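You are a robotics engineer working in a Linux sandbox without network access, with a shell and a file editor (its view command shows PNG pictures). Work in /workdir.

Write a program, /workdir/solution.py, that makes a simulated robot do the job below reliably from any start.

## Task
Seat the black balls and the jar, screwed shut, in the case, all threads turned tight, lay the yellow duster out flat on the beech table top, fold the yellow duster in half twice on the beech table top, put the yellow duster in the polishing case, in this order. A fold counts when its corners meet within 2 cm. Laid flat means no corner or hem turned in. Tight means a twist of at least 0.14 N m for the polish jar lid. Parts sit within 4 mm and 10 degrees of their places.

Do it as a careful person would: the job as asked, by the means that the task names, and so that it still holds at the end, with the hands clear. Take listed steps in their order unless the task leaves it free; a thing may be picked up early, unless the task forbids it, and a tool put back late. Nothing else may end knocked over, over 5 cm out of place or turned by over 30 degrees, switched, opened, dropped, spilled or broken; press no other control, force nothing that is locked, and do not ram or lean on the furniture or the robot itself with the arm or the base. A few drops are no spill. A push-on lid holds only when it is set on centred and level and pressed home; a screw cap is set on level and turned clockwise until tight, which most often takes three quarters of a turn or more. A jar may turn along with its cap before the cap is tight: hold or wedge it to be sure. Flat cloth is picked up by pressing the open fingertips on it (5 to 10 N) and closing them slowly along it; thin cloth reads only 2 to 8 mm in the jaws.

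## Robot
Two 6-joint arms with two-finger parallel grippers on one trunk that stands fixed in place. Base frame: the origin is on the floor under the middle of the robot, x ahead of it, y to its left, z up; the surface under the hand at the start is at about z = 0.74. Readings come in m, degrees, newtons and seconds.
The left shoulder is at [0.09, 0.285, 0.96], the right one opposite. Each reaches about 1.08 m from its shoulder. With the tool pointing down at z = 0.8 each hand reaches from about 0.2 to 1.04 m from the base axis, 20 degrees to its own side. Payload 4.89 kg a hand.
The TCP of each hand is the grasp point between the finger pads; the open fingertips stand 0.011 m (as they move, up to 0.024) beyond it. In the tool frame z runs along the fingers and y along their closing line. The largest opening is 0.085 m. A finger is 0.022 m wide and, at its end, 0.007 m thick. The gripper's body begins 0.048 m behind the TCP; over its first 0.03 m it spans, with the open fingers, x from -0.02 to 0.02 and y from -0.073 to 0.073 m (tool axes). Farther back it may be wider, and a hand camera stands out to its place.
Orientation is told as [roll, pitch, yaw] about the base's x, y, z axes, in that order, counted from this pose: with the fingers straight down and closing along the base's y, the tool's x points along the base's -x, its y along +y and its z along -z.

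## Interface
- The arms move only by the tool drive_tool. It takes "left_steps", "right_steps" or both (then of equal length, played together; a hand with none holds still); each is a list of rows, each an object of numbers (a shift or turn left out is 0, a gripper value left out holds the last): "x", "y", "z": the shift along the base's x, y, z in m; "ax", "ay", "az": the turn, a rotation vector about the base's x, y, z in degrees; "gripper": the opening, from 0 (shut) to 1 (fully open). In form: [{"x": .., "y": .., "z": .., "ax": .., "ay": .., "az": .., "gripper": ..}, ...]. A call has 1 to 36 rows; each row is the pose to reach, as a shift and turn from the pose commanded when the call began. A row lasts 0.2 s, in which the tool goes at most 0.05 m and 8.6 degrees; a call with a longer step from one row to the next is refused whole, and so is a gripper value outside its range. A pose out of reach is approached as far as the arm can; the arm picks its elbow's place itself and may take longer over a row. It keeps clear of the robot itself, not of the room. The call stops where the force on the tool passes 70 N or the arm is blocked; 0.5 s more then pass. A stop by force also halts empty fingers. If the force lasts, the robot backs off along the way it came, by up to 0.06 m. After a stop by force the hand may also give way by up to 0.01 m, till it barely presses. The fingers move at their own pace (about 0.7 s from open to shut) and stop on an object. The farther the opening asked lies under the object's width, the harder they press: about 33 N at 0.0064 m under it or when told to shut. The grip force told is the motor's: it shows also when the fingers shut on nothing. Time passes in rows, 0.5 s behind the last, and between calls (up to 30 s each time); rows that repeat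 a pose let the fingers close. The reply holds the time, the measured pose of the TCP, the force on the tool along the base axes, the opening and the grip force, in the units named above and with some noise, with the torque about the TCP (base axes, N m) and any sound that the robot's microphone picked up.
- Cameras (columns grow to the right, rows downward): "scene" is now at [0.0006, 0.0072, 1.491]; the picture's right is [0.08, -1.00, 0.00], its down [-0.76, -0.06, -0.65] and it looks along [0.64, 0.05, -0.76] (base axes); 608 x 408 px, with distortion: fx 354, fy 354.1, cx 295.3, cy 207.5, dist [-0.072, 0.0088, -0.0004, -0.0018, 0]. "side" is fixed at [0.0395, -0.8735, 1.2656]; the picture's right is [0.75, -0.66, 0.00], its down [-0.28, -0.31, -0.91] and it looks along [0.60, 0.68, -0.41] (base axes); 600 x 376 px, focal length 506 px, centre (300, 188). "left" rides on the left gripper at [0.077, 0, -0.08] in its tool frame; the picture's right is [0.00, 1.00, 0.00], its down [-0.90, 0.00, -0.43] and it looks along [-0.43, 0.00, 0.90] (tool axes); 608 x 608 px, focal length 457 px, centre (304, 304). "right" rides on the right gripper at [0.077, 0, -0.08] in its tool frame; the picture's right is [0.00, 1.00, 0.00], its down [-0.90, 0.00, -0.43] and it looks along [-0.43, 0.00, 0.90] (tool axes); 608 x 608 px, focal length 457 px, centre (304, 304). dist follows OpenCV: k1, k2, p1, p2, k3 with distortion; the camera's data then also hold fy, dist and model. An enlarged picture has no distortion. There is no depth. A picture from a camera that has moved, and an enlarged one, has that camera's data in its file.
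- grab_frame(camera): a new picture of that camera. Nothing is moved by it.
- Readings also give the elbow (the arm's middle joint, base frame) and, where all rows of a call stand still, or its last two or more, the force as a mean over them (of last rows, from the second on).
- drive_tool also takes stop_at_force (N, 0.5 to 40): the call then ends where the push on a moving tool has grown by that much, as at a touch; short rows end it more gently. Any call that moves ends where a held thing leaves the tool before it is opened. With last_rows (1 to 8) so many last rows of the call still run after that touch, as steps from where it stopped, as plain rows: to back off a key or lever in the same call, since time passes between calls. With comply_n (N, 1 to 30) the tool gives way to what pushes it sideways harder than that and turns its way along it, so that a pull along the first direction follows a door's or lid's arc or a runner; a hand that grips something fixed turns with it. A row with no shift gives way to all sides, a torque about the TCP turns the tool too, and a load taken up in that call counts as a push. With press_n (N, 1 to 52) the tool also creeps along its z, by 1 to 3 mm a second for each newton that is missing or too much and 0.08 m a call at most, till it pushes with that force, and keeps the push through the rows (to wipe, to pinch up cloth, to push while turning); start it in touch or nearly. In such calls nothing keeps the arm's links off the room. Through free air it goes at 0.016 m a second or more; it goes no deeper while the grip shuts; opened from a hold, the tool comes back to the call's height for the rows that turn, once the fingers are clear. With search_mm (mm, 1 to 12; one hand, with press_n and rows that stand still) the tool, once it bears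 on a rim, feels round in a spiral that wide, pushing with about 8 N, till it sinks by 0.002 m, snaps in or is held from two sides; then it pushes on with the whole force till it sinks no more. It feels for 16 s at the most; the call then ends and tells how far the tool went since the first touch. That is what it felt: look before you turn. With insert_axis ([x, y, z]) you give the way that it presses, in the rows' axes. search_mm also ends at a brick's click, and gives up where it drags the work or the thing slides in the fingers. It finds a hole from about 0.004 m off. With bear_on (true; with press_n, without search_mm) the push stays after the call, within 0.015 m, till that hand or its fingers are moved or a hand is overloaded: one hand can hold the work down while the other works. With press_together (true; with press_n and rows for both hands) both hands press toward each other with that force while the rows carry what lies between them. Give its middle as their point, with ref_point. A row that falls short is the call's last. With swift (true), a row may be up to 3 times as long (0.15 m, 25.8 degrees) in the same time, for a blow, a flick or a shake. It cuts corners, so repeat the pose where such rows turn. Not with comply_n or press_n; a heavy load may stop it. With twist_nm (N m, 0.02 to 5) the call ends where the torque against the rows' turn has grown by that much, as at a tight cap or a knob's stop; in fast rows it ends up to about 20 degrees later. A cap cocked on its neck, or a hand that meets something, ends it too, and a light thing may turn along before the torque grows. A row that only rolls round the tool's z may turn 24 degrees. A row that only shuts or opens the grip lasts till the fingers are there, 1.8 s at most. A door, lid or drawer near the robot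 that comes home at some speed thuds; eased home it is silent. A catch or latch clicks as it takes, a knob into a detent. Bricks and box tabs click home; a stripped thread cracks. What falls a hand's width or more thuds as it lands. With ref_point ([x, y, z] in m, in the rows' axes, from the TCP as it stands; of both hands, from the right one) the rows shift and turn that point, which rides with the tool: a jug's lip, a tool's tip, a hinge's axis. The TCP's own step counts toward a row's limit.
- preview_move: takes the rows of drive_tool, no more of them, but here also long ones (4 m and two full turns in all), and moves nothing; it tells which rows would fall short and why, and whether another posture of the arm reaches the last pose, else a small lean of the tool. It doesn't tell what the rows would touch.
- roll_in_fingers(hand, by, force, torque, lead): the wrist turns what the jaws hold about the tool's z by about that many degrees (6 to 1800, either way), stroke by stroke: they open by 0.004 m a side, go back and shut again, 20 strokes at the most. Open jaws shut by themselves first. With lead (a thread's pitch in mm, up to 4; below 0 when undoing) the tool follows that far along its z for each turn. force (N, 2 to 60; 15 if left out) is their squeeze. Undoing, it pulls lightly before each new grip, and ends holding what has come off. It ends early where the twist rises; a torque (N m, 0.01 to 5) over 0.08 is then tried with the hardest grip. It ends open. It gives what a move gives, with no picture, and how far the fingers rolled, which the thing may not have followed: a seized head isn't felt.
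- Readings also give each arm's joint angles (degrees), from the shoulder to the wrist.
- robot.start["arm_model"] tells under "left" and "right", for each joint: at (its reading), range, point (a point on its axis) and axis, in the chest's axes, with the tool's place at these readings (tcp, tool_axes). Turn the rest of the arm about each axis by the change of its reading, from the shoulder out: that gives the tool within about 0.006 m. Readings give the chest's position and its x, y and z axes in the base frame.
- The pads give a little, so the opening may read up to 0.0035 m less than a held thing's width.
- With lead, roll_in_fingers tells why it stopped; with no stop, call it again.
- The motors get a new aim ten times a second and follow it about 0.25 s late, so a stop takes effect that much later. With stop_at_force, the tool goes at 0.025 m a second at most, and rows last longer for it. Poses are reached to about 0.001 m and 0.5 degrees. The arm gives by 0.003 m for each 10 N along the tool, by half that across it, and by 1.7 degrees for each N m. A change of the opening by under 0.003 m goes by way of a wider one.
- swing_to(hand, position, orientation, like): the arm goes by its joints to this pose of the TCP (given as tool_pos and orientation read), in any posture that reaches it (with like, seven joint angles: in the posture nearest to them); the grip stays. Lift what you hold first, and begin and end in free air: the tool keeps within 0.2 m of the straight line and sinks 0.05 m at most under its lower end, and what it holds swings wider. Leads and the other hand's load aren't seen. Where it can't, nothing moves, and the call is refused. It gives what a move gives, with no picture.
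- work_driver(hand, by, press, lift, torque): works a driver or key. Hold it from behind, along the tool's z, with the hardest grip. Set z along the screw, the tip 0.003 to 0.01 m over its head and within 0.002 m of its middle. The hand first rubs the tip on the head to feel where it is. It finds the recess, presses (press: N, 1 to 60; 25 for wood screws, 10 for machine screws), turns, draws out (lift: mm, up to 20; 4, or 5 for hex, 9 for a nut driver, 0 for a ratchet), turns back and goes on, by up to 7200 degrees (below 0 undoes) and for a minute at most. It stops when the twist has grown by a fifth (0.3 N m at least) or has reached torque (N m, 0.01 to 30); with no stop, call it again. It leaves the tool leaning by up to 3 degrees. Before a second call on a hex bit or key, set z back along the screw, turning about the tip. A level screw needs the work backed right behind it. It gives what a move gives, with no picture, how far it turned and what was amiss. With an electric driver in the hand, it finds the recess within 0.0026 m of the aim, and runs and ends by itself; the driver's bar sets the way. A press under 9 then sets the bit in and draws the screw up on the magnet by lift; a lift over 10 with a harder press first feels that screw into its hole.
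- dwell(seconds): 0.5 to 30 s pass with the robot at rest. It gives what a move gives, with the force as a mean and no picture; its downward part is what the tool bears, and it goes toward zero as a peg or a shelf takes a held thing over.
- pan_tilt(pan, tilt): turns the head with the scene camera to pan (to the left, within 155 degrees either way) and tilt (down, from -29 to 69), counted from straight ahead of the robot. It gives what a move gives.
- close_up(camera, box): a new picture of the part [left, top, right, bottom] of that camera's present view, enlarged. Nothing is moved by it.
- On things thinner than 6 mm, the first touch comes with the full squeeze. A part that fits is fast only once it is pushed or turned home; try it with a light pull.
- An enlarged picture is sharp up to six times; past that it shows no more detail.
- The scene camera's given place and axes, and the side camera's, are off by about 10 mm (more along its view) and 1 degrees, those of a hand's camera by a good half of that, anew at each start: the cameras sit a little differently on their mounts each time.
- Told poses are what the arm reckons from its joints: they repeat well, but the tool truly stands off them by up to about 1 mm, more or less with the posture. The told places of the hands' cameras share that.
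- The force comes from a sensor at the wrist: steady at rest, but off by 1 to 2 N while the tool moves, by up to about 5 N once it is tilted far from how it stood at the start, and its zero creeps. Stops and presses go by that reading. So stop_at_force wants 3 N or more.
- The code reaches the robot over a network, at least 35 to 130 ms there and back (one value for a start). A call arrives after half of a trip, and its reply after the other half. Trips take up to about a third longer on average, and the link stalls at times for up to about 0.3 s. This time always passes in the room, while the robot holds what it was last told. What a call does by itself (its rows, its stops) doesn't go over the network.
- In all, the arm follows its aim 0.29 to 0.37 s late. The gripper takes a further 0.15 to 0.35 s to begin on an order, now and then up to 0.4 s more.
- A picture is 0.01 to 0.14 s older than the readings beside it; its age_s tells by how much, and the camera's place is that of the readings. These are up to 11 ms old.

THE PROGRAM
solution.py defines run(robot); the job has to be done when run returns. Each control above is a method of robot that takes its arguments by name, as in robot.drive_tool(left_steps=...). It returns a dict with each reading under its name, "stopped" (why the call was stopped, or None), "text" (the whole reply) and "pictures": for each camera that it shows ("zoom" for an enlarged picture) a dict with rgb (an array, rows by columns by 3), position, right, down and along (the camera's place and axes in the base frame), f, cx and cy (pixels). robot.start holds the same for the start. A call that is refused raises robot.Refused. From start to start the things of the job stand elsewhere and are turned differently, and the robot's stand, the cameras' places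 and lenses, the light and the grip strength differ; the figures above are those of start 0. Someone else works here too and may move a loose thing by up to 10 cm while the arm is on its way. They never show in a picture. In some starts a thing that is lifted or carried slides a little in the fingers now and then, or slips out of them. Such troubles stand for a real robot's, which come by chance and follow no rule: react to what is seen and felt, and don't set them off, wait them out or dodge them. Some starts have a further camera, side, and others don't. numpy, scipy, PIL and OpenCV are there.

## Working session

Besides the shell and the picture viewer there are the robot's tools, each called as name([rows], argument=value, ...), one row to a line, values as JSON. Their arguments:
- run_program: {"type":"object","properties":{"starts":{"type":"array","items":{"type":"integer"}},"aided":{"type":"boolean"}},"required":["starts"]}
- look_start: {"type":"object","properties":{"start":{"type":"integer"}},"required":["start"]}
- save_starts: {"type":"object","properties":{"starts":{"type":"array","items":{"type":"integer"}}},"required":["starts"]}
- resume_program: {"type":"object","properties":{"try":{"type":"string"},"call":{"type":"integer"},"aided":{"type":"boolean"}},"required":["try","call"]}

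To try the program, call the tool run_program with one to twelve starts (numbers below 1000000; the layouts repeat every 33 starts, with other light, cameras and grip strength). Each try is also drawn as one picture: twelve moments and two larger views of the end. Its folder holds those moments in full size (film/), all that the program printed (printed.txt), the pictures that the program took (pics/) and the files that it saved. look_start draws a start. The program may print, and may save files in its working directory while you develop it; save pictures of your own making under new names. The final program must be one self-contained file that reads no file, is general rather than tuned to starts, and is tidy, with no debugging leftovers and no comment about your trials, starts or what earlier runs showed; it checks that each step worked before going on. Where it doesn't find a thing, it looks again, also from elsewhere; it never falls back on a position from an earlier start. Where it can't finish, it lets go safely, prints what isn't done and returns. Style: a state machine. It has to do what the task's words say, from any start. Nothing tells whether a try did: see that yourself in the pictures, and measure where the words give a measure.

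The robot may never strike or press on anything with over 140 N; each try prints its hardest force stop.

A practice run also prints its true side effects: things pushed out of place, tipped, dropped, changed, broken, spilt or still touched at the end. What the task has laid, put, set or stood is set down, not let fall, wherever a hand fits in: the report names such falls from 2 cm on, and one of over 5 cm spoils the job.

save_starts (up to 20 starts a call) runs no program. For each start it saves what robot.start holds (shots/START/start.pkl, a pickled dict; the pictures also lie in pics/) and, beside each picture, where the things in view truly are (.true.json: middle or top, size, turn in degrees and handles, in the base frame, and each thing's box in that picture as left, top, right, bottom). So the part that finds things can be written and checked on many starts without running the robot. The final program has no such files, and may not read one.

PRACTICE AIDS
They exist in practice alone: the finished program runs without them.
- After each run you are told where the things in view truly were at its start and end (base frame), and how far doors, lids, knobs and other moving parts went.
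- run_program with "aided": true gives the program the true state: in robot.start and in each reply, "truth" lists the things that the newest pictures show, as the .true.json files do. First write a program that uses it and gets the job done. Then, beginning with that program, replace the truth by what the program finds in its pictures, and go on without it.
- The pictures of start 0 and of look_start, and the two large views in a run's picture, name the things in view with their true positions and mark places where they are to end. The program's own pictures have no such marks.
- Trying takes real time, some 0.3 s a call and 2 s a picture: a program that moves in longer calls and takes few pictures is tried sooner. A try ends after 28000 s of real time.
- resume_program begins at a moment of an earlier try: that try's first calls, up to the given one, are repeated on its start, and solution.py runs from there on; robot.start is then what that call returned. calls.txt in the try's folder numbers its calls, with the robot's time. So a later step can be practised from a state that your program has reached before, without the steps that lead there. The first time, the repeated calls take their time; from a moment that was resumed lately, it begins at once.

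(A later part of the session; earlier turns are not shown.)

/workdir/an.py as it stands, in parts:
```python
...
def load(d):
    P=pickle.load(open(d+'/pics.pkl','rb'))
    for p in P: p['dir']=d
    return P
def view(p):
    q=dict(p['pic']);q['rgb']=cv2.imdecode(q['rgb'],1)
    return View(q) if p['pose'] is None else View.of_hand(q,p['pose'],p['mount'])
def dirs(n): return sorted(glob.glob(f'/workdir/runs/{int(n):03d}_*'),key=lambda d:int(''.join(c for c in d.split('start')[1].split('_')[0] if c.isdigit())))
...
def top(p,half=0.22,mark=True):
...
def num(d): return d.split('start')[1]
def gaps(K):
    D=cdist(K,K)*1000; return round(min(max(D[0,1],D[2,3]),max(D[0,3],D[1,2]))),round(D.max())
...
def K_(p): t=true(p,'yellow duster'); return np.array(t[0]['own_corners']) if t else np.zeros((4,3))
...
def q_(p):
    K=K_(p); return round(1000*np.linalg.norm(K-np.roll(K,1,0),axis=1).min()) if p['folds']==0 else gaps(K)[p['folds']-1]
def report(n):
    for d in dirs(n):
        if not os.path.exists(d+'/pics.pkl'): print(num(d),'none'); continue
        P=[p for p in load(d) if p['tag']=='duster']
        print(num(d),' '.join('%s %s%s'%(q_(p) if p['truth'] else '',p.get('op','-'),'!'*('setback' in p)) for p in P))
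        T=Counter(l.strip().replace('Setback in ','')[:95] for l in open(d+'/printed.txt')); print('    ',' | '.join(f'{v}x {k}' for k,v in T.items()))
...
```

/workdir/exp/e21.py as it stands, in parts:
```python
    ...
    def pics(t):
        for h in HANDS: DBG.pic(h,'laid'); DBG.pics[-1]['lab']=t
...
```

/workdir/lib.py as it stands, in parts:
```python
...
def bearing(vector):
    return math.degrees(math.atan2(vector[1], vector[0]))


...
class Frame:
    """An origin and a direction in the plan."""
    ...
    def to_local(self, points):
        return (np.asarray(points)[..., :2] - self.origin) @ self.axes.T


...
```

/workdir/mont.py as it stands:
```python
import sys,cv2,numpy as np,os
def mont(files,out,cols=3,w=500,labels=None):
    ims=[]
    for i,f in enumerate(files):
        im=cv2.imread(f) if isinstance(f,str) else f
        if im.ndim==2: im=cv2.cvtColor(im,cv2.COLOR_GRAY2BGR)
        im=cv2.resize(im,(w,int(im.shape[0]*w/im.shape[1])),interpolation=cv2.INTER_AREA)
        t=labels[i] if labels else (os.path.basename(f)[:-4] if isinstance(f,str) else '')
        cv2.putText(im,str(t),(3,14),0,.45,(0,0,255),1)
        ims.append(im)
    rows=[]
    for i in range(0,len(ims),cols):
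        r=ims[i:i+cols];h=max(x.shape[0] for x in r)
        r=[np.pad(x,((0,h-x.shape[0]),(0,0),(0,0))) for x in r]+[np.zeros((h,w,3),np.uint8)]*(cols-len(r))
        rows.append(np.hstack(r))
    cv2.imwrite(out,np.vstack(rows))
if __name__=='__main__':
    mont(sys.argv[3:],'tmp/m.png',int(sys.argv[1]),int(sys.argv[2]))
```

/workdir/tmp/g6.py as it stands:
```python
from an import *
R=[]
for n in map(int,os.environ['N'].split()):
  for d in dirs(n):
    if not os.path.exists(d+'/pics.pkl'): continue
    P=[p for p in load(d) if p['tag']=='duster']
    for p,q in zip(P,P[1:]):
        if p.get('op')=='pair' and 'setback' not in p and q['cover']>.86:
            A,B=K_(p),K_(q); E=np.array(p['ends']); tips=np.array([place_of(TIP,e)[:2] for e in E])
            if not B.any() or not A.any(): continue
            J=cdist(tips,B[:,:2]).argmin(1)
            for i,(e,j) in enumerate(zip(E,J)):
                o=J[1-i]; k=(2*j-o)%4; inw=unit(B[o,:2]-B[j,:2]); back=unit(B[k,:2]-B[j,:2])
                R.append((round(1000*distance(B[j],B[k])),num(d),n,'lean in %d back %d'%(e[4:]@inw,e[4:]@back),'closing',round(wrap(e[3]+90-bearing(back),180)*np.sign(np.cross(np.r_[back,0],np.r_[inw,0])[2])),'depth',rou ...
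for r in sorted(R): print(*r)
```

```bash
cd /workdir && cat > tmp/a.py <<'E'
from an import *
report(48)
E
python3 - < tmp/a.py; N="48" python3 - < tmp/g6.py
```

```text
165 57 pair 106 slide 91 pair! 16 pair 47 slide 37 pair! 38 pair 218 pair 275 tug 279 fold1 10 slide 10 fold2 24 slide 23 stow 18 single! 5 single 49 slide 60 pair 66 slide 69 pair 106 slide 107 pair 261 smooth 267 pair 279 smooth 287 fold1 9 slide 10 fold2 19 slide 19 stow 19 -
     1x seating the jar: the jar is no longer where it was seen | 1x seating the jar: the jar slid in the fingers | 1x laying the duster flat: stopped in row 11 (left hand): the held thing left the tool; the comman | 2x laying the duster flat: the fingers have no hold of the duster | 1x CUT
167 125 slide 127 pair! 110 slide 113 pair 241 slide 226 pair 180 slide 158 pair! 148 pair 244 slide 217 pair 270 slide 202 slide 173 pair 254 slide 172 pair 272 smooth 279 tug 281 fold1! 20 single! 16 single! 18 single 37 slide 34 pair 251 smooth 254 slide 182 pair 289 tug 289 fold1 6 slide 13 fold2 8 slide 8 stow 15 -
     1x seating the jar: stopped in row 12 (right hand): the held thing left the tool; the commanded po | 4x laying the duster flat: the fingers have no hold of the duster | 1x the first fold: stopped in row 7 (left hand): the held thing left the tool; the commanded pose  | 1x CUT
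169 112 pair 121 slide 121 pair 270 pair! 275 slide 162 pair 281 fold1 6 slide 6 fold2 8 slide 8 stow 10 single! 4 single 12 pair 283 fold1 5 slide 5 fold2 10 slide 11 stow 12 single! 2 single 18 slide 23 pair! 17 pair! 20 pair! 20 pair! 21 -
     7x laying the duster flat: the fingers have no hold of the duster | 1x CUT
171 79 pair 109 slide 108 pair 252 smooth 264 pair 285 smooth 290 fold1 10 slide 10 fold2 13 slide 14 stow 13 single 82 pair 55 pair 276 smooth 276 pair! 278 pair! 260 pair 275 fold1 26 slide 16 pair 13 slide 10 pair 273 smooth 273 pair 279 -
     2x laying the duster flat: the fingers have no hold of the duster | 1x CUT
173 106 pair 87 slide 80 pair 239 smooth 242 pair 290 fold1 4 slide 6 fold2 6 slide 6 stow 12 -
     1x The job is done.
175 91 slide 83 slide 82 pair 176 slide 175 pair 151 slide 139 slide 143 pair 161 slide 162 slide 160 pair 269 smooth 287 fold1 6 slide 5 fold2 12 slide 11 stow 16 single 30 slide 23 pair 271 smooth 285 slide 245 pair 275 slide 251 pair 275 smooth 280 tug 285 tug 275 pair 280 -
     1x CUT
178 99 pair 153 slide 159 pair 235 slide 233 pair 279 smooth 249 slide 154 pair 285 slide 197 pair 265 smooth 276 slide 231 pair 281 tug 287 fold1 186 single 110 slide 118 pair 278 smooth 284 fold1 3 slide 6 fold2 15 slide 14 stow 11 -
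     1x seating the balls: the case's rims do not show | 1x seating the jar: the case's rims do not show | 1x seating the jar: stopped in row 8 (right hand): the held thing left the tool; the commanded pos | 1x seating the jar: the jar is not held as it should be | 1x screwing the jar shut: the case's rims do not show | 1x The job is done.
182 104 slide 97 pair 158 pair 284 smooth 287 fold1 12 slide 8 fold2 34 slide 33 stow 31 single! 4 single! 5 single 150 slide 142 pair 126 pair 287 smooth 268 pair 283 fold1 205 slide 32 pair 275 smooth 276 pair! 269 pair! 254 pair 274 pair 279 tug 280 pair 288 fold1 6 slide 6 fold2 109 -
     4x laying the duster flat: the fingers have no hold of the duster | 1x CUT
185 105 slide 105 pair 95 slide 106 pair 207 slide 201 pair 237 smooth 241 slide 160 pair 284 smooth 284 fold1 17 slide 14 pair 22 single! 25 single 35 slide 39 pair 104 slide 165 pair 207 slide 188 pair! 190 slide 159 pair 277 smooth 279 pair 275 smooth 277 -
     1x laying the duster flat: stopped in row 29 (left hand): the held thing left the tool; the comman | 1x laying the duster flat: the fingers have no hold of the duster | 1x CUT
189 105 pair 60 slide 51 pair 93 slide 95 pair 42 slide 42 pair 235 smooth 230 slide 186 pair 287 fold1 17 single 43 slide 22 pair 180 slide 170 pair! 156 slide 138 pair 207 slide 192 pair 254 smooth 254 slide 206 pair 273 smooth 275 slide 225 slide 229 -
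     1x laying the duster flat: the fingers have no hold of the duster | 1x CUT
193 70 pair 21 pair 135 slide 119 pair 284 fold1 25 slide 36 fold2 19 slide 17 stow 16 single 9 pair 4 pair 4 slide 7 pair 272 smooth 285 tug 287 fold1 7 slide 3 pair 4 slide 4 pair 8 single 48 pair 236 smooth 231 -
     1x seating the jar: the jar slid in the fingers | 1x screwing the jar shut: the lid is not held as it should be | 1x CUT
196 109 slide 98 pair 108 slide 118 pair 263 smooth 263 slide 241 pair! 233 slide 218 pair 287 tug 289 fold1 10 slide 10 fold2 17 slide 18 single 4 slide 4 pair 8 slide 8 pair 163 slide 160 pair 205 smooth 209 slide 213 pair 274 -
     1x seating the balls: the ball is not held as it should be | 1x laying the duster flat: the fingers have no hold of the duster | 1x CUT
205 196 48 lean in 9 back -5 closing 32 depth 4 z 0 w 0.0017 before 0.60 cost 1.8
235 178 48 lean in 9 back -3 closing 21 depth 7 z 0 w 0.0026 before 0.47 cost 0.2
236 189 48 lean in 9 back -6 closing 39 depth 24 z 0 w 0.0021 before 0.61 cost 0.2
237 185 48 lean in 9 back -4 closing 27 depth 2 z 0 w 0.0016 before 0.44 cost 0.4
239 193 48 lean in 9 back -7 closing 50 depth 44 z 0 w 0.002 before 0.39 cost 1.3
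244 167 48 lean in 9 back -4 closing 27 depth 6 z 3 w 0.0016 before 0.82 cost 0.2
251 167 48 lean in 9 back -4 closing 27 depth 3 z 20 w 0.002 before 0.29 cost 0.2
252 171 48 lean in 9 back -5 closing 31 depth 1 z 0 w 0.0019 before 0.57 cost 0.2
255 173 48 lean in 9 back -5 closing 32 depth 55 z 0 w 0.0016 before 0.36 cost 0.2
263 196 48 lean in 9 back -3 closing 23 depth 3 z 2 w 0.0017 before 0.58 cost 2.4
264 167 48 lean in 9 back -3 closing 22 depth 1 z 8 w 0.002 before 0.70 cost 0.3
270 167 48 lean in 9 back -3 closing 23 depth 2 z 2 w 0.0016 before 0.77 cost 0.3
270 169 48 lean in 9 back -3 closing 23 depth 2 z 14 w 0.0019 before 0.43 cost 0.2
270 189 48 lean in 9 back -2 closing 15 depth 12 z 0 w 0.0024 before 0.70 cost 0.2
271 175 48 lean in 28 back -11 closing 24 depth 3 z 0 w 0.0017 before 0.43 cost 1.1
272 167 48 lean in 9 back -3 closing 19 depth 2 z 2 w 0.002 before 0.73 cost 0.2
272 193 48 lean in 9 back -4 closing 25 depth 6 z 20 w 0.002 before 0.56 cost 0.2
273 171 48 lean in 9 back -3 closing 21 depth 3 z 2 w 0.0019 before 0.56 cost 0.1
274 196 48 lean in 26 back -8 closing 18 depth 3 z 3 w 0.0019 before 0.80 cost 0.8
275 165 48 lean in 9 back -3 closing 22 depth 3 z 0 w 0.002 before 0.85 cost 1.5
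275 175 48 lean in 28 back -12 closing 26 depth 3 z 0 w 0.002 before 0.86 cost 1.7
275 175 48 lean in 9 back -3 closing 20 depth 2 z 0 w 0.002 before 0.86 cost 1.5
275 182 48 lean in 9 back -3 closing 19 depth 3 z 0 w 0.0019 before 0.41 cost 0.1
275 182 48 lean in 9 back -3 closing 21 depth 2 z 0 w 0.0019 before 0.41 cost 0.1
275 185 48 lean in 14 back -4 closing 17 depth 2 z 0 w 0.0019 before 0.44 cost 0.4
275 185 48 lean in 9 back -3 closing 18 depth 1 z 1 w 0.0019 before 0.96 cost 0.3
275 189 48 lean in 9 back -3 closing 21 depth 4 z 0 w 0.0021 before 0.75 cost 0.2
276 171 48 lean in 9 back -4 closing 24 depth 3 z 0 w 0.0019 before 0.53 cost 2.1
276 178 48 lean in 9 back -3 closing 19 depth 3 z 0 w 0.0019 before 0.73 cost 0.3
278 196 48 lean in 9 back -4 closing 26 depth 2 z 0 w 0.0017 before 0.80 cost 0.8
279 171 48 lean in 9 back -3 closing 22 depth 4 z 0 w 0.0019 before 0.56 cost 0.1
279 171 48 lean in 9 back -4 closing 24 depth 3 z 0 w 0.0019 before 0.89 cost 1.7
279 182 48 lean in 9 back -3 closing 19 depth 3 z 8 w 0.0019 before 0.91 cost 1.6
280 175 48 lean in 24 back -10 closing 25 depth 4 z 0 w 0.0023 before 0.98 cost 1.7
281 167 48 lean in 9 back -2 closing 17 depth 2 z 0 w 0.0016 before 0.29 cost 0.2
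281 169 48 lean in 9 back -4 closing 24 depth 2 z 0 w 0.0015 before 0.79 cost 0.2
281 182 48 lean in 9 back -4 closing 24 depth 7 z 0 w 0.0022 before 0.93 cost 1.6
282 185 48 lean in 12 back -5 closing 24 depth 4 z 0 w 0.0019 before 0.64 cost 2.2
282 189 48 lean in 9 back -3 closing 23 depth 2 z 0 w 0.0021 before 0.75 cost 0.2
283 193 48 lean in 9 back 0 closing 3 depth 4 z 15 w 0.002 before 0.39 cost 1.3
284 167 48 lean in 9 back -4 closing 26 depth 2 z 1 w 0.0016 before 0.70 cost 0.3
284 175 48 lean in 30 back -11 closing 21 depth 3 z 0 w 0.0035 before 0.86 cost 1.5
284 178 48 lean in 9 back -3 closing 19 depth 2 z 0 w 0.0019 before 0.40 cost 0.3
284 182 48 lean in 9 back -3 closing 18 depth 4 z 0 w 0.0019 before 0.69 cost 2.1
284 185 48 lean in 0 back 0 closing 15 depth 1 z 7 w 0.0019 before 0.64 cost 2.2
284 185 48 lean in 9 back -3 closing 22 depth 1 z 0 w 0.0019 before 0.79 cost 0.2
285 193 48 lean in 9 back -2 closing 16 depth 3 z 5 w 0.0017 before 0.60 cost 0.2
286 169 48 lean in 9 back -2 closing 17 depth 2 z 0 w 0.0019 before 0.43 cost 1.3
286 175 48 lean in 8 back -5 closing 31 depth 2 z 0 w 0.0017 before 0.98 cost 1.7
287 167 48 lean in 9 back -3 closing 19 depth 8 z 1 w 0.0016 before 0.82 cost 0.2
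287 178 48 lean in 9 back -4 closing 24 depth 23 z 0 w 0.0019 before 0.40 cost 0.3
287 182 48 lean in 9 back -3 closing 19 depth 7 z 5 w 0.0019 before 0.93 cost 1.6
287 182 48 lean in 9 back -3 closing 20 depth 3 z 0 w 0.0019 before 0.73 cost 1.6
287 189 48 lean in 9 back -4 closing 24 depth 3 z 0 w 0.0024 before 0.70 cost 0.2
288 171 48 lean in 9 back -2 closing 17 depth 1 z 0 w 0.0019 before 0.53 cost 2.1
288 178 48 lean in 9 back -3 closing 19 depth 3 z 0 w 0.0019 before 0.78 cost 0.3
289 165 48 lean in 9 back -4 closing 24 depth 3 z 0 w 0.002 before 0.95 cost 1.4
289 167 48 lean in 9 back -3 closing 18 depth 3 z 0 w 0.002 before 0.80 cost 0.2
289 169 48 lean in 9 back -4 closing 24 depth 3 z 0 w 0.0019 before 0.43 cost 1.3
289 178 48 lean in 8 back -2 closing 17 depth 3 z 1 w 0.0016 before 0.47 cost 0.2
289 182 48 lean in 9 back -3 closing 19 depth 4 z 0 w 0.0015 before 0.73 cost 1.6
289 185 48 lean in 11 back -4 closing 20 depth 2 z 0 w 0.0019 before 0.96 cost 0.3
290 165 48 lean in 9 back -4 closing 26 depth 5 z 0 w 0.002 before 0.60 cost 0.6
290 171 48 lean in 9 back -3 closing 23 depth 9 z 0 w 0.0024 before 0.94 cost 1.6
290 175 48 lean in 9 back -4 closing 24 depth 2 z 0 w 0.002 before 0.65 cost 2.3
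290 182 48 lean in 9 back -3 closing 20 depth 3 z 0 w 0.0019 before 0.94 cost 1.7
290 182 48 lean in 9 back -3 closing 21 depth 2 z 3 w 0.0019 before 0.91 cost 1.6
290 185 48 lean in 11 back -3 closing 16 depth 3 z 0 w 0.0016 before 0.79 cost 0.2
291 169 48 lean in 9 back -2 closing 16 depth 3 z 0 w 0.0019 before 0.79 cost 0.2
291 175 48 lean in 9 back -2 closing 17 depth 2 z 0 w 0.002 before 0.43 cost 1.1
291 178 48 lean in 9 back -3 closing 20 depth 3 z 0 w 0.0019 before 0.86 cost 0.3
291 178 48 lean in 9 back -4 closing 26 depth 3 z 0 w 0.0016 before 0.79 cost 0.2
291 189 48 lean in 8 back -2 closing 16 depth 3 z 9 w 0.0021 before 0.61 cost 0.2
291 193 48 lean in 9 back -2 closing 16 depth 1 z 2 w 0.002 before 0.56 cost 0.2
291 196 48 lean in 9 back -3 closing 23 depth 4 z 0 w 0.0017 before 0.78 cost 1.4
292 167 48 lean in 9 back -2 closing 17 depth 4 z 0 w 0.0016 before 0.77 cost 0.3
292 167 48 lean in 9 back -3 closing 22 depth 4 z 1 w 0.0016 before 0.80 cost 0.2
292 171 48 lean in 9 back -2 closing 13 depth 3 z 1 w 0.0019 before 0.57 cost 0.2
292 175 48 lean in 9 back -2 closing 17 depth 1 z 2 w 0.002 before 0.86 cost 1.7
292 178 48 lean in 9 back -3 closing 23 depth 2 z 0 w 0.0019 before 0.86 cost 0.3
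292 182 48 lean in 9 back -2 closing 17 depth 1 z 13 w 0.0019 before 0.94 cost 1.7
292 189 48 lean in 9 back -3 closing 19 depth 2 z 0 w 0.0021 before 0.81 cost 0.2
292 196 48 lean in 18 back -12 closing 32 depth 4 z 0 w 0.0019 before 0.58 cost 2.4
293 165 48 lean in 9 back -3 closing 19 depth 2 z 5 w 0.002 before 0.95 cost 1.4
293 165 48 lean in 9 back -3 closing 19 depth 3 z 0 w 0.002 before 0.60 cost 0.6
293 167 48 lean in 9 back -3 closing 22 depth 4 z 0 w 0.002 before 0.73 cost 0.2
293 178 48 lean in 9 back -3 closing 23 depth 4 z 0 w 0.0019 before 0.78 cost 0.3
293 182 48 lean in 9 back -3 closing 21 depth 3 z 0 w 0.0019 before 0.69 cost 2.1
293 189 48 lean in 9 back -3 closing 20 depth 4 z 0 w 0.0021 before 0.81 cost 0.2
294 171 48 lean in 9 back -3 closing 19 depth 6 z 3 w 0.0019 before 0.94 cost 1.6
294 173 48 lean in 9 back -3 closing 19 depth 3 z 1 w 0.002 before 0.94 cost 1.8
294 173 48 lean in 9 back -3 closing 20 depth 2 z 0 w 0.0016 before 0.94 cost 1.8
294 175 48 lean in 35 back -12 closing 19 depth 2 z 8 w 0.0017 before 0.65 cost 2.3
294 182 48 lean in 9 back -3 closing 18 depth 3 z 0 w 0.0015 before 0.97 cost 1.5
294 196 48 lean in 28 back -8 closing 16 depth 5 z 0 w 0.0017 before 0.78 cost 1.4
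295 165 48 lean in 9 back -2 closing 16 depth 3 z 4 w 0.002 before 0.85 cost 1.5
295 169 48 lean in 9 back -3 closing 18 depth 2 z 0 w 0.0019 before 0.43 cost 0.2
295 171 48 lean in 9 back -2 closing 17 depth 2 z 0 w 0.0019 before 0.89 cost 1.7
295 171 48 lean in 9 back -2 closing 17 depth 4 z 0 w 0.0019 before 0.97 cost 2.0
295 173 48 lean in 8 back -3 closing 19 depth 3 z 0 w 0.002 before 0.36 cost 0.2
295 178 48 lean in 9 back -2 closing 15 depth 3 z 0 w 0.0016 before 0.79 cost 0.2
295 182 48 lean in 9 back -3 closing 20 depth 2 z 0 w 0.0019 before 0.97 cost 1.5
295 193 48 lean in 9 back -3 closing 21 depth 2 z 0 w 0.002 before 0.60 cost 0.2
295 196 48 lean in 25 back -9 closing 18 depth 4 z 1 w 0.0017 before 0.60 cost 1.8
296 178 48 lean in 9 back -4 closing 26 depth 2 z 0 w 0.0016 before 0.73 cost 0.3
297 171 48 lean in 9 back -3 closing 21 depth 1 z 0 w 0.0019 before 0.97 cost 2.0
```

```bash
cd /workdir && for n in 42 43 44 48; do N="$n" python3 - < tmp/g6.py 2>/dev/null | python3 -c "
import sys,numpy as np
R=[l.split() for l in sys.stdin]
v=np.array([int(r[0]) for r in R if int(r[r.index('depth')+1])<=8])
print($n,len(v),np.histogram(v,[0,260,270,278,284,289,400])[0])"; done; ls old; diff old/src_2330/h_fingers.py src/h_fingers.py | head -120; cat tmp/g5.py
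```

```text
42 0 [0 0 0 0 0 0]
43 29 [ 1  0  3  3  6 16]
44 59 [ 1  7 11  4  4 32]
48 100 [ 6  2 17 11 15 49]
src_0100
src_0215
src_022
src_2240
src_2330
7c7
< Hold = namedtuple("Hold", "point closing sweep stops")
---
> Hold = namedtuple("Hold", "point closing sweep stops best_lean", defaults=[np.zeros(2)])
9,11c9,11
< PINCH_FORCE, STROKE_FORCE = 7, 4
< EDGE_WIDTH = 0.045
< P = dict(depth=0.015, skim=1.8, g=20, lift=0.015, brink=70, tilt=35, short=0.007, foldw=0.034, sd=0.011, sw=0.065, sh=0.043)  #DBG
---
> PINCH_FORCE, STROKE_FORCE = 7, 5
> PINCH_WIDTH, EDGE_WIDTH, SLIDE_WIDTH = 0.036, 0.045, 0.08
> ONE_LAYER, TWO_LAYERS = 0.0013, 0.0018
49c49,50
<                 postures.append((abs(turn) / 25 + np.linalg.norm(pose[4:]) / 20 + (wound / 140) ** 3, pose, tilt))
---
>                 cost = abs(turn) / 25 + distance(pose[4:], hold.best_lean) / 20 + (wound / 140) ** 3
>                 postures.append((cost, pose, tilt))
86c87,88
<                     leans = [distance(poses[-1][4:], hold.stops[-1][4:]) for poses, hold in zip(routes.values(), holds)]
---
>                     leans = [distance(poses[-1][4:], hold.stops[-1][4:] + hold.best_lean)
>                              for poses, hold in zip(routes.values(), holds)]
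104,105c106,107
<     def slide_plan(self, start, end, turn):
<         """A move that keeps both open fingertips on the table from one point to another, or None."""
---
>     def slide_plan(self, start, end, turn, lag):
>         """A move that keeps both open fingertips on the table between two points, and overturns by a lag; or None."""
108,110c110,112
<             yaw = arm.azimuth(start) + roll - turn / 2
<             route = [arm.pitching(UP * tip_length(0.08), above(point, 0.0), angle)
<                      for point, angle in ((start, yaw), (end, yaw + turn))]
---
>             yaw = arm.azimuth(start) + roll - (turn + lag) / 2
>             route = [arm.pitching(UP * tip_length(SLIDE_WIDTH), above(point, 0.0), yaw + angle)
>                      for point, angle in ((start, 0), (end, turn + lag), (end, turn))]
112c114,115
<                 moves.append(Move(sum(np.linalg.norm(pose[4:]) for pose in route) / 25 + abs(roll) / 300, {hand: route}))
---
>                 lean = sum(np.linalg.norm(pose[4:]) for pose in route[:2])
>                 moves.append(Move(lean / 25 + abs(roll) / 300, {hand: route}))
147,148c150,151
<     def pinch(self, move, width, floor=0.0):
<         self.begin(move, (width, 0.0), PINCH_FORCE, floor)
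---
>     def pinch(self, move, width, floor=0.0, force=PINCH_FORCE):
>         self.begin(move, (width, 0.0), force, floor)
151c154
<     def check_hold(self, hands):
---
>     def check_hold(self, hands, least=ONE_LAYER):
153c156
<         if min(map(self.rig.width, hands)) < 0.0013:
---
>         if min(map(self.rig.width, hands)) < least:
172d174
<         self.check_hold([hand])
174,179c176,185
<     def slide(self, move):
<         self.land(move, 0.08, STROKE_FORCE + 1, floor=0.01)
<         (hand, (start, end)), = move.routes.items()
<         self.rig.follow({hand: [shifted(self.rig.pose(hand), end - start)]}, pace=0.012, turn_pace=5,
<                         press_n=STROKE_FORCE + 1)
<         self.withdraw([hand])
---
>     def drag(self, routes):
>         """Takes the pressed fingertips along these routes from where they are, and lifts them off."""
>         rig = self.rig
>         rig.follow({hand: [shifted(rig.pose(hand), pose - route[0]) for pose in route[1:]]
>                     for hand, route in routes.items()}, pace=0.012, turn_pace=5, press_n=STROKE_FORCE)
>         self.withdraw(routes)
> 
>     def slide(self, move, width):
>         self.land(move, width, STROKE_FORCE, floor=0.01)
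>         self.drag(move.routes)
197,202d202
<     def outward(self, hand, centre):
<         """The way along the fingers' closing line that leads away from a point."""
<         pose = self.rig.pose(hand)
<         line = heading(pose[3] + 90)
<         return line * np.sign(line @ (place_of(TIP, pose)[:2] - centre))
< 
207,208c207,208
<     def brush_off(self, hands, centre, length=0.045, rise=0.0):
<         """Opens the fingers a little and draws them outward off the cloth, which lays the held part down."""
---
>     def brush_off(self, hands, way, rise):
>         """Opens the fingers a little and draws them off the cloth this way, which lays the held part down."""
211c211
<         ends = {hand: shifted(rig.pose(hand), np.r_[length * self.outward(hand, centre), rise]) for hand in hands}
---
>         ends = {hand: shifted(rig.pose(hand), np.r_[0.03 * way, rise]) for hand in hands}
215,222c215,223
<     def unpinch(self, shifts, width, pull=None):
<         """Presses the hands down and opens them as they shift, then drags the cloth on: this draws pinched folds flat."""
<         rig, force = self.rig, STROKE_FORCE + 1
<         self.press(shifts, force)
<         self.rub(shifts, (0.004, width), force)
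<         if pull is not None:
<             rig.follow({hand: [shifted(rig.pose(hand), pull)] for hand in shifts}, pace=0.012, press_n=force)
<         self.withdraw(shifts)
---
>     def unpinch(self, move, width):
>         """Makes a move's last leg pressed on the cloth and opens on the way, which draws the pinched folds flat."""
>         shifts = {}
>         for hand, route in move.routes.items():
>             step, line = route[-4] - route[-5], heading(route[-5][3] + 90)
>             shifts[hand] = np.r_[line * np.copysign(math.hypot(*step[:2]), line @ step[:2]), step[2:]]
>         self.press(shifts, STROKE_FORCE)
>         self.rub(shifts, (0.004, width + 0.004), STROKE_FORCE)
>         self.drag({hand: route[-4:] for hand, route in move.routes.items()})
from an import *
ims=[];lab=[]
for n in map(int,os.environ['N'].split()):
  for d in dirs(n):
    if not os.path.exists(d+'/pics.pkl'): continue
    P=[p for p in load(d) if p['tag']=='duster']
    for i,p in enumerate(P):
        if i and p['folds']==0 and p['cover']>.84 and P[i-1].get('op')=='pair' and p.get('op')!='fold1':
            ims.append(top(p,.175,False)); lab.append(f"{num(d)} {p['n']} {p.get('op')}>{P[i+1].get('op') if i+1<len(P) else ''}")
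print(len(ims)); mont(ims[:48],'tmp/m.png',8,245,lab[:48])
```

```bash
cd /workdir && cat > tmp/a.py <<'E'
from an import *
ims=[];lab=[]
for d in dirs(48):
    P=[p for p in load(d) if p['tag']=='duster']
    for p,q in zip(P,P[1:]):
        if p.get('op')=='pair' and 'setback' not in p and q['cover']>.86 and 268<q_(q)<281:
            ims+=[top(p,.19),top(q,.19)];lab+=[f"{num(d)} #{p['n']}",f"{q_(q)} {q.get('op')}"]
mont(ims,'tmp/m.png',8,240,lab)
E
python3 - < tmp/a.py
```

```text
(no output)
```

View /workdir/tmp/m.png

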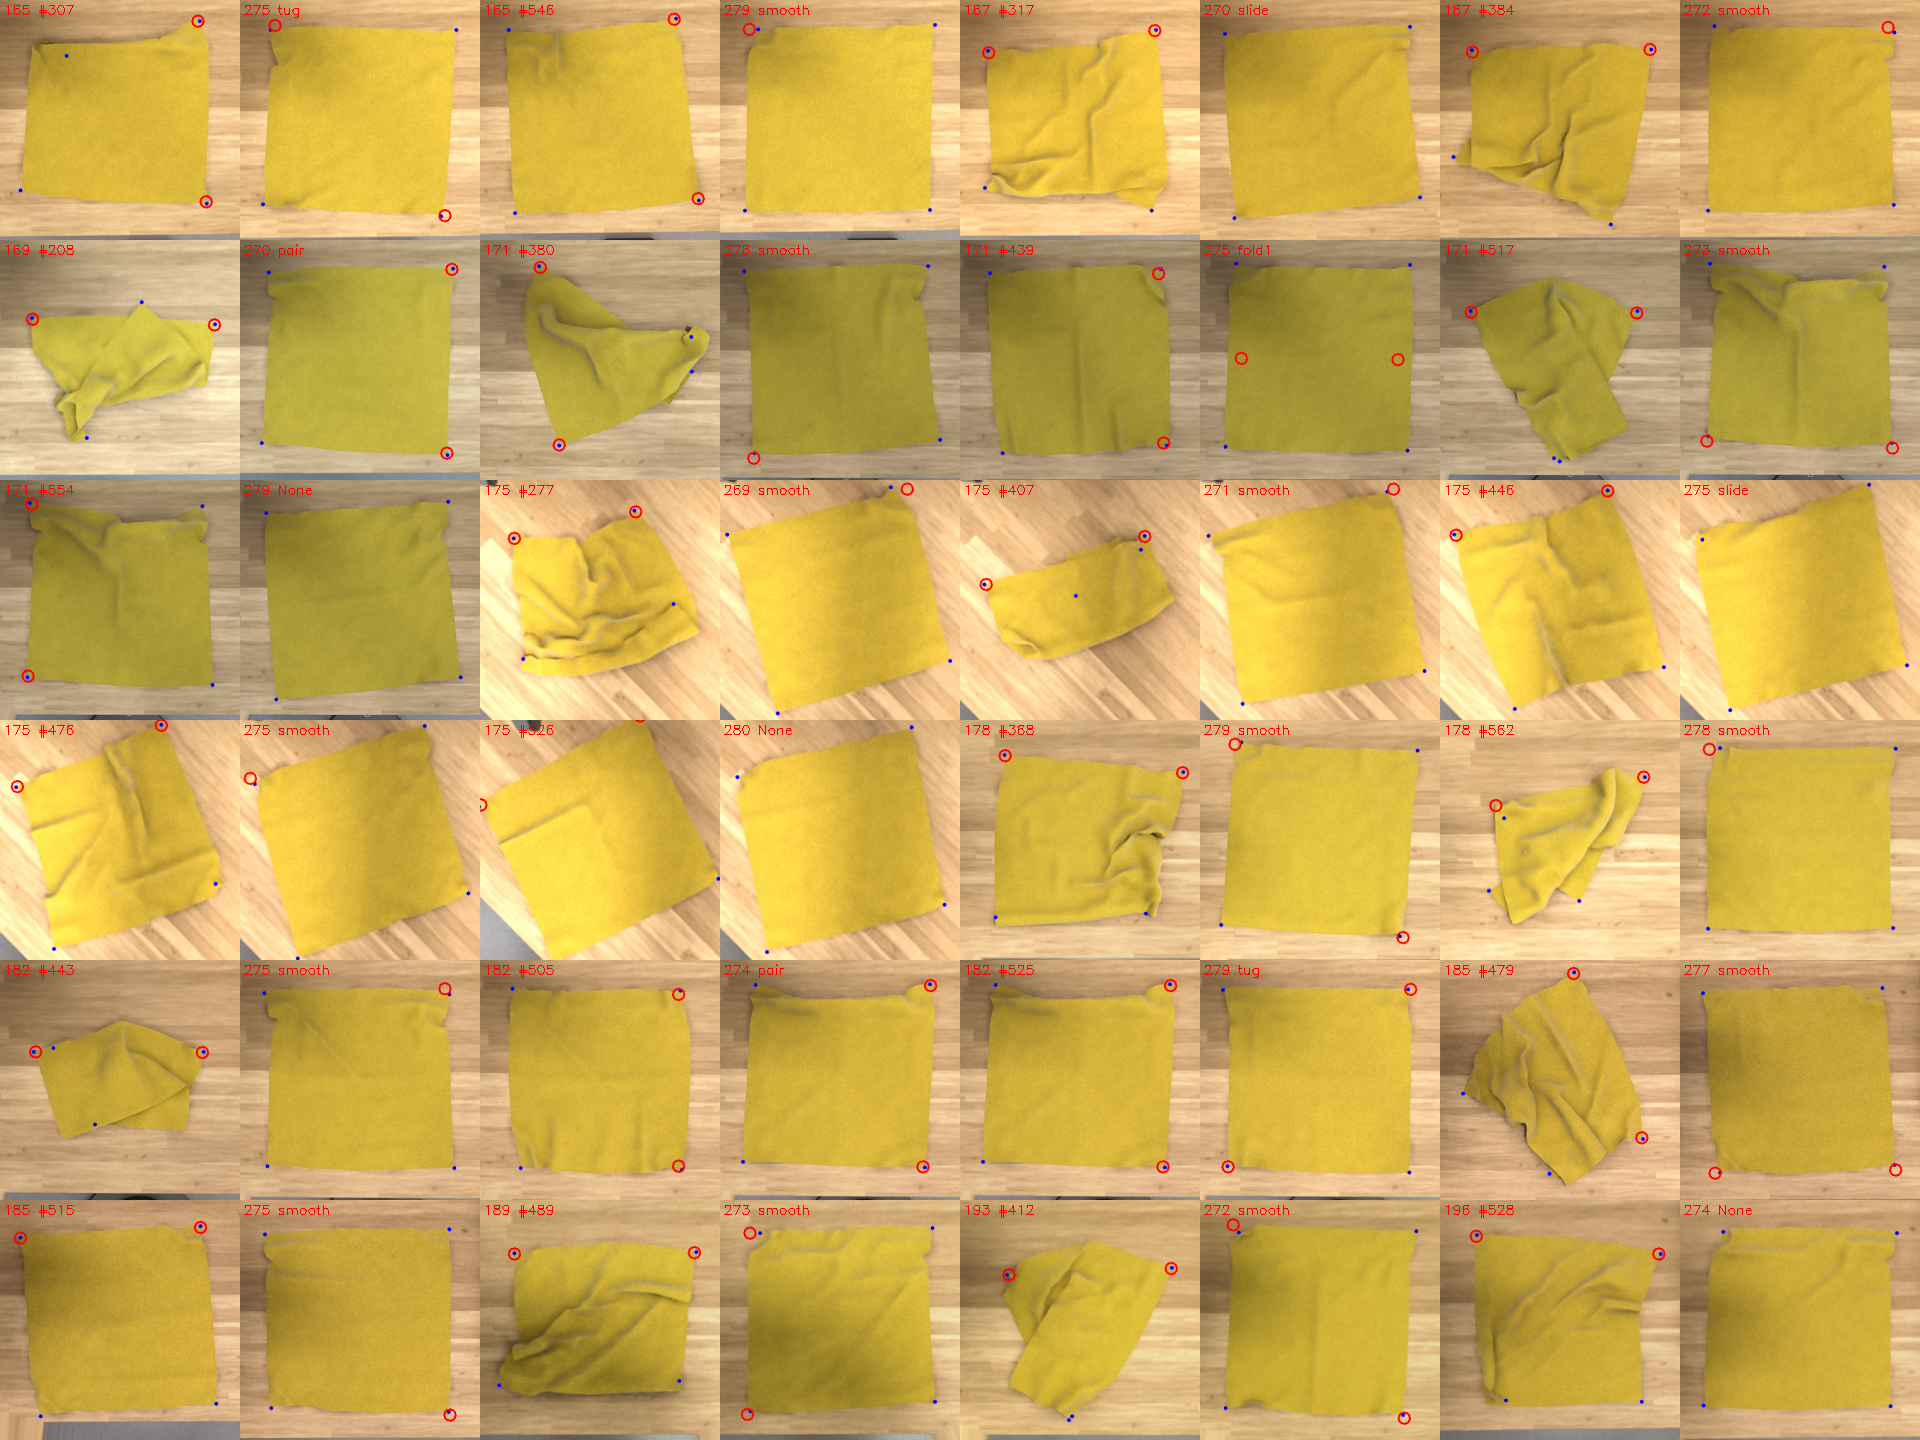

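```bash
cd /workdir && cat > tmp/a.py <<'E'
from an import *
ims=[];lab=[]
for n in (43,44,48):
 for d in dirs(n):
    if not os.path.exists(d+'/pics.pkl'): continue
    A=load(d)
    P=[p for p in A if p['tag']=='duster']
    for p,q in zip(P,P[1:]):
        if p.get('op')=='fold2' and 'setback' not in p and q['folds']==2:
            inner,outer=p['picks']; fr=Frame(inner,bearing(np.array(outer)-inner))
            K0,K1=K_(p),K_(q)
            l0=np.c_[fr.to_local(K0),K0[:,2]-.741]; l1=np.c_[fr.to_local(K1),K1[:,2]-.741]
            sg=np.sign(l0[:,1].mean()); l0[:,1]*=sg; l1[:,1]*=sg
            o=np.argsort(l0[:,0]); 
            a=o[:2][np.argsort(l0[o[:2],2])]; 
            b=[ [j for j in o[2:] if (j-i)%2][0] for i in a][::-1]
            o=list(a)+b
            L=[x for x in A if x['tag']=='laid' and p['n']<x['n']<q['n']]
            l2=np.c_[fr.to_local(K_(L[0])),K_(L[0])[:,2]-.741]*(1,sg,1) if L else l1
            f=lambda l:' '.join('%4d,%3d,%2d'%tuple(np.round(1000*l[i])) for i in o)
            print(n,num(d),p['n'],'gap',gaps(K1)[1],'|',f(l0),'|',f(l2)[24:],'|',f(l1),'w',p['widths'][0])
            if gaps(K1)[1]>16:
                ims+=[top(p,.19),view(L[0]).rgb[...,::-1].copy(),top(q,.1)];lab+=[f"{num(d)} #{p['n']}",'',f"{q_(q)}"]
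mont(ims,'tmp/m.png',6,320,lab)
E
python3 - < tmp/a.py; cp tmp/a.py tmp/g9.py
```

```text
43 100 271 gap 8 |    1, 69, 0    8, 70, 1  294, 69,-8  293, 72,-12 |   -2, 65, 1    2, 68, 3 |    1, 70, 0    6, 70, 1   -1, 66, 1    3, 70, 3 w [0.0019]
43 102 329 gap 18 |   -1, 72, 0   10, 64,18  286, 71,-13  284, 71,-12 |   -1, 64,15   10, 60,11 |   -1, 72, 0    6, 69,11    0, 65,16   10, 64,12 w [0.0019]
43 105 347 gap 167 |    4, 67, 2   -4, 55,10  282, 73,-8  282, 75,-27 |   39, 56,31  145,124, 0 |    3, 67, 1   -6, 55, 9   34, 55,32  145,125, 0 w [0.0016]
43 105 464 gap 37 |    2, 73, 2    9, 64,16  288, 65,19  285, 71,-17 |   21, 38, 2    7, 59, 8 |    1, 72, 1    6, 66,13   19, 40, 2    7, 61,10 w [0.0024]
43 107 217 gap 14 |   -4, 72, 0    4, 72, 2  286, 72,-19  283, 70,-15 |    1, 67,11    8, 66, 7 |   -4, 72, 0    3, 72, 2   -1, 68, 6    8, 68, 5 w [0.0019]
43 112 251 gap 14 |   -2, 74, 0    5, 68,13  292, 73,-8  288, 71,-12 |    2, 68,10   10, 66,16 |   -2, 74, 0    3, 70, 9    1, 69,10    8, 70, 9 w [0.0019]
43 116 325 gap 12 |   -2, 72, 2    6, 67, 4  292, 72,-3  290, 74,-7 |    2, 66, 5    7, 69, 6 |   -3, 73, 0    3, 67, 1    1, 68, 6    6, 71, 7 w [0.002]
43 122 365 gap 20 |    1, 63, 0   11, 74, 0  285, 70,-23  290, 65,12 |   10, 65,30    3, 54, 3 |   -2, 64, 0    8, 75, 0    1, 67,14    1, 56, 2 w [0.002]
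43 124 345 gap 15 |   -3, 72, 0    7, 69,10  287, 69,-13  286, 74,-13 |   -1, 60,10    8, 69, 8 |   -3, 72, 0    6, 70,10   -1, 62,11    9, 71, 9 w [0.002]
43 127 248 gap 13 |    0, 71, 0    2, 67, 2  289, 69,-16  285, 70,-22 |    2, 63,11    5, 68,11 |    0, 72, 0    2, 68, 2    1, 64,10    5, 70,10 w [0.0021]
44 133 329 gap 21 |   -1, 67, 0   -1, 50, 9  288, 73,-3  292, 74,-9 |    4, 67, 3    6, 69, 4 |   -1, 68, 0   -3, 52, 3    5, 68, 2    6, 71, 6 w [0.002]
44 135 283 gap 10 |    5, 72, 0    3, 68,15  287, 71, 7  293, 72,-13 |    8, 66, 5    3, 68, 6 |    4, 73, 0    0, 71, 4   10, 69, 3    5, 70, 5 w [0.002]
44 137 258 gap 17 |   -1, 70, 0    3, 72, 0  282, 70,-27  294, 64,-1 |   41, 64,28    5, 60,13 |    0, 70, 0    4, 72, 0    2, 69,17    4, 64,11 w [0.0025]
44 137 470 gap 41 |   12, 75, 4   -6, 39, 9  284, 68,-4  290, 69,-28 |   11, 66, 5   30, 69,21 |   12, 75, 5  -10, 40, 3   11, 67, 3   -2, 66,13 w [0.0027]
44 137 593 gap 21 |   -2, 71, 0   17, 69, 1  294, 69,-13  288, 71,-11 |   -5, 55, 2   11, 66, 4 |   -2, 72, 0   11, 71, 1   -5, 57, 1   11, 66, 2 w [0.002]
44 139 379 gap 112 |   -2, 73, 0   17, 73, 2  296, 70, 5  293, 73,-5 |    5, 67, 4   56,-14,22 |   -2, 73, 0   16, 74, 1    7, 69, 1   62,-19, 4 w [0.0019]
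44 142 339 gap 21 |    2, 72, 0    5, 74, 4  283, 68,-16  285, 66,-21 |    9, 64,14    1, 55,17 |    2, 73, 0    5, 74, 0    5, 65,12   -1, 58,12 w [0.0028]
44 144 377 gap 11 |   -1, 73, 0    4, 71, 1  292, 70,-14  290, 72,-16 |    1, 62, 2   10, 65, 9 |   -2, 73, 0    2, 72, 1    0, 67, 2    8, 69, 4 w [0.0021]
44 147 298 gap 11 |   -4, 72, 0    1, 71, 1  291, 69,-6  288, 70,-13 |    0, 62, 2    5, 67, 3 |   -4, 73, 0    1, 71, 1    0, 63, 2    6, 69, 3 w [0.002]
44 152 292 gap 13 |   -2, 73, 0    5, 70, 3  296, 70, 0  294, 71,-6 |   -3, 64, 3    5, 68, 9 |   -4, 73, 0    3, 71, 3   -3, 66, 4    4, 70,10 w [0.002]
44 152 557 gap 13 |   -2, 72, 0    8, 69, 6  291, 72,-12  290, 70,-16 |   -1, 69, 6    6, 63, 8 |   -5, 72, 0    3, 71, 4   -2, 70, 6    5, 67, 6 w [0.002]
44 156 492 gap 13 |    0, 69, 0    2, 69, 1  289, 70,-13  287, 72,-15 |   -1, 62, 4   10, 68, 4 |    0, 69, 0    1, 70, 0    0, 65, 3   11, 71, 5 w [0.0019]
44 161 344 gap 14 |   -1, 69, 0    7, 63,17  290, 67,-10  287, 71,-12 |    3, 65,10   10, 70,10 |   -1, 69, 0    5, 67, 6    3, 66, 8   10, 71, 8 w [0.002]
48 165 371 gap 24 |    1, 74, 0    9, 73, 4  292, 65,-6  291, 69,-15 |    5, 53, 2    9, 57,22 |   -1, 74, 0    6, 73, 4    3, 52, 2    7, 62,19 w [0.002]
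48 165 609 gap 19 |    0, 74, 0    7, 71, 1  294, 70,-15  284, 70,-16 |   -5, 62, 3   12, 67, 9 |   -2, 75, 0    4, 72, 1   -6, 63, 1   11, 68, 9 w [0.002]
48 167 601 gap 8 |    0, 71, 0    1, 67, 1  292, 68,-6  288, 68,-18 |    4, 63, 2    8, 72, 5 |    0, 71, 0    0, 68, 1    3, 64, 2    7, 71, 3 w [0.0024]
48 169 304 gap 8 |    2, 71, 0    2, 68, 2  289, 68,-9  290, 72,-13 |    2, 62, 2    5, 67, 3 |    0, 71, 0   -1, 69, 1    1, 63, 2    4, 70, 4 w [0.0019]
48 169 438 gap 10 |    2, 72, 0    5, 68, 1  289, 69,-10  289, 71,-13 |    3, 64,10    9, 64, 9 |    2, 72, 0    4, 68, 1    3, 66, 8    8, 70, 8 w [0.0019]
48 171 298 gap 13 |   -1, 72, 0    9, 71, 2  292, 72,-13  290, 72,-13 |   -2, 66,12    7, 67,10 |   -1, 72, 0    6, 72, 1   -2, 67,10    7, 70, 9 w [0.0019]
48 173 276 gap 6 |   -2, 71, 0    1, 70, 1  293, 71,-3  293, 73,-9 |    1, 64, 2    2, 68, 5 |   -2, 71, 0    1, 70, 1    1, 66, 2    3, 71, 3 w [0.002]
48 175 335 gap 12 |    5, 70, 0    7, 74, 0  287, 71,-20  286, 71,-15 |    8, 67,17    7, 67,13 |    4, 70, 0    4, 74, 0    7, 69,11    5, 68,10 w [0.002]
48 178 626 gap 15 |   -2, 72, 0   -2, 69, 1  292, 68,-4  289, 68,-9 |    5, 65, 3   10, 66, 4 |   -3, 72, 0   -1, 70, 1    6, 68, 2   11, 69, 3 w [0.0019]
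48 182 245 gap 34 |   -1, 72, 0    3, 65, 1  294, 73, 1  294, 73,-7 |   10, 39, 4    7, 70,12 |   -1, 72, 0    2, 68, 1   10, 40, 4    7, 70,12 w [0.0019]
48 182 607 gap 109 |   -3, 73, 0    2, 69, 1  291, 72,-2  292, 73,-7 |    5, 68, 4   58,-15,19 |   -3, 73, 0    2, 69, 1    5, 69, 2   61,-16, 2 w [0.0019]
48 193 302 gap 19 |   -1, 71, 0    6, 73, 0  289, 63,-25  284, 69,10 |    2, 60,21   15, 68, 2 |   -1, 71, 0    6, 74, 0    0, 63,10   16, 70, 2 w [0.002]
48 196 370 gap 17 |    8, 73, 2   -2, 74, 3  287, 68,-10  296, 66,-7 |   11, 66, 3   -6, 59, 5 |    3, 74, 2   -5, 74, 2    8, 68, 4   -8, 62, 2 w [0.0029]
```

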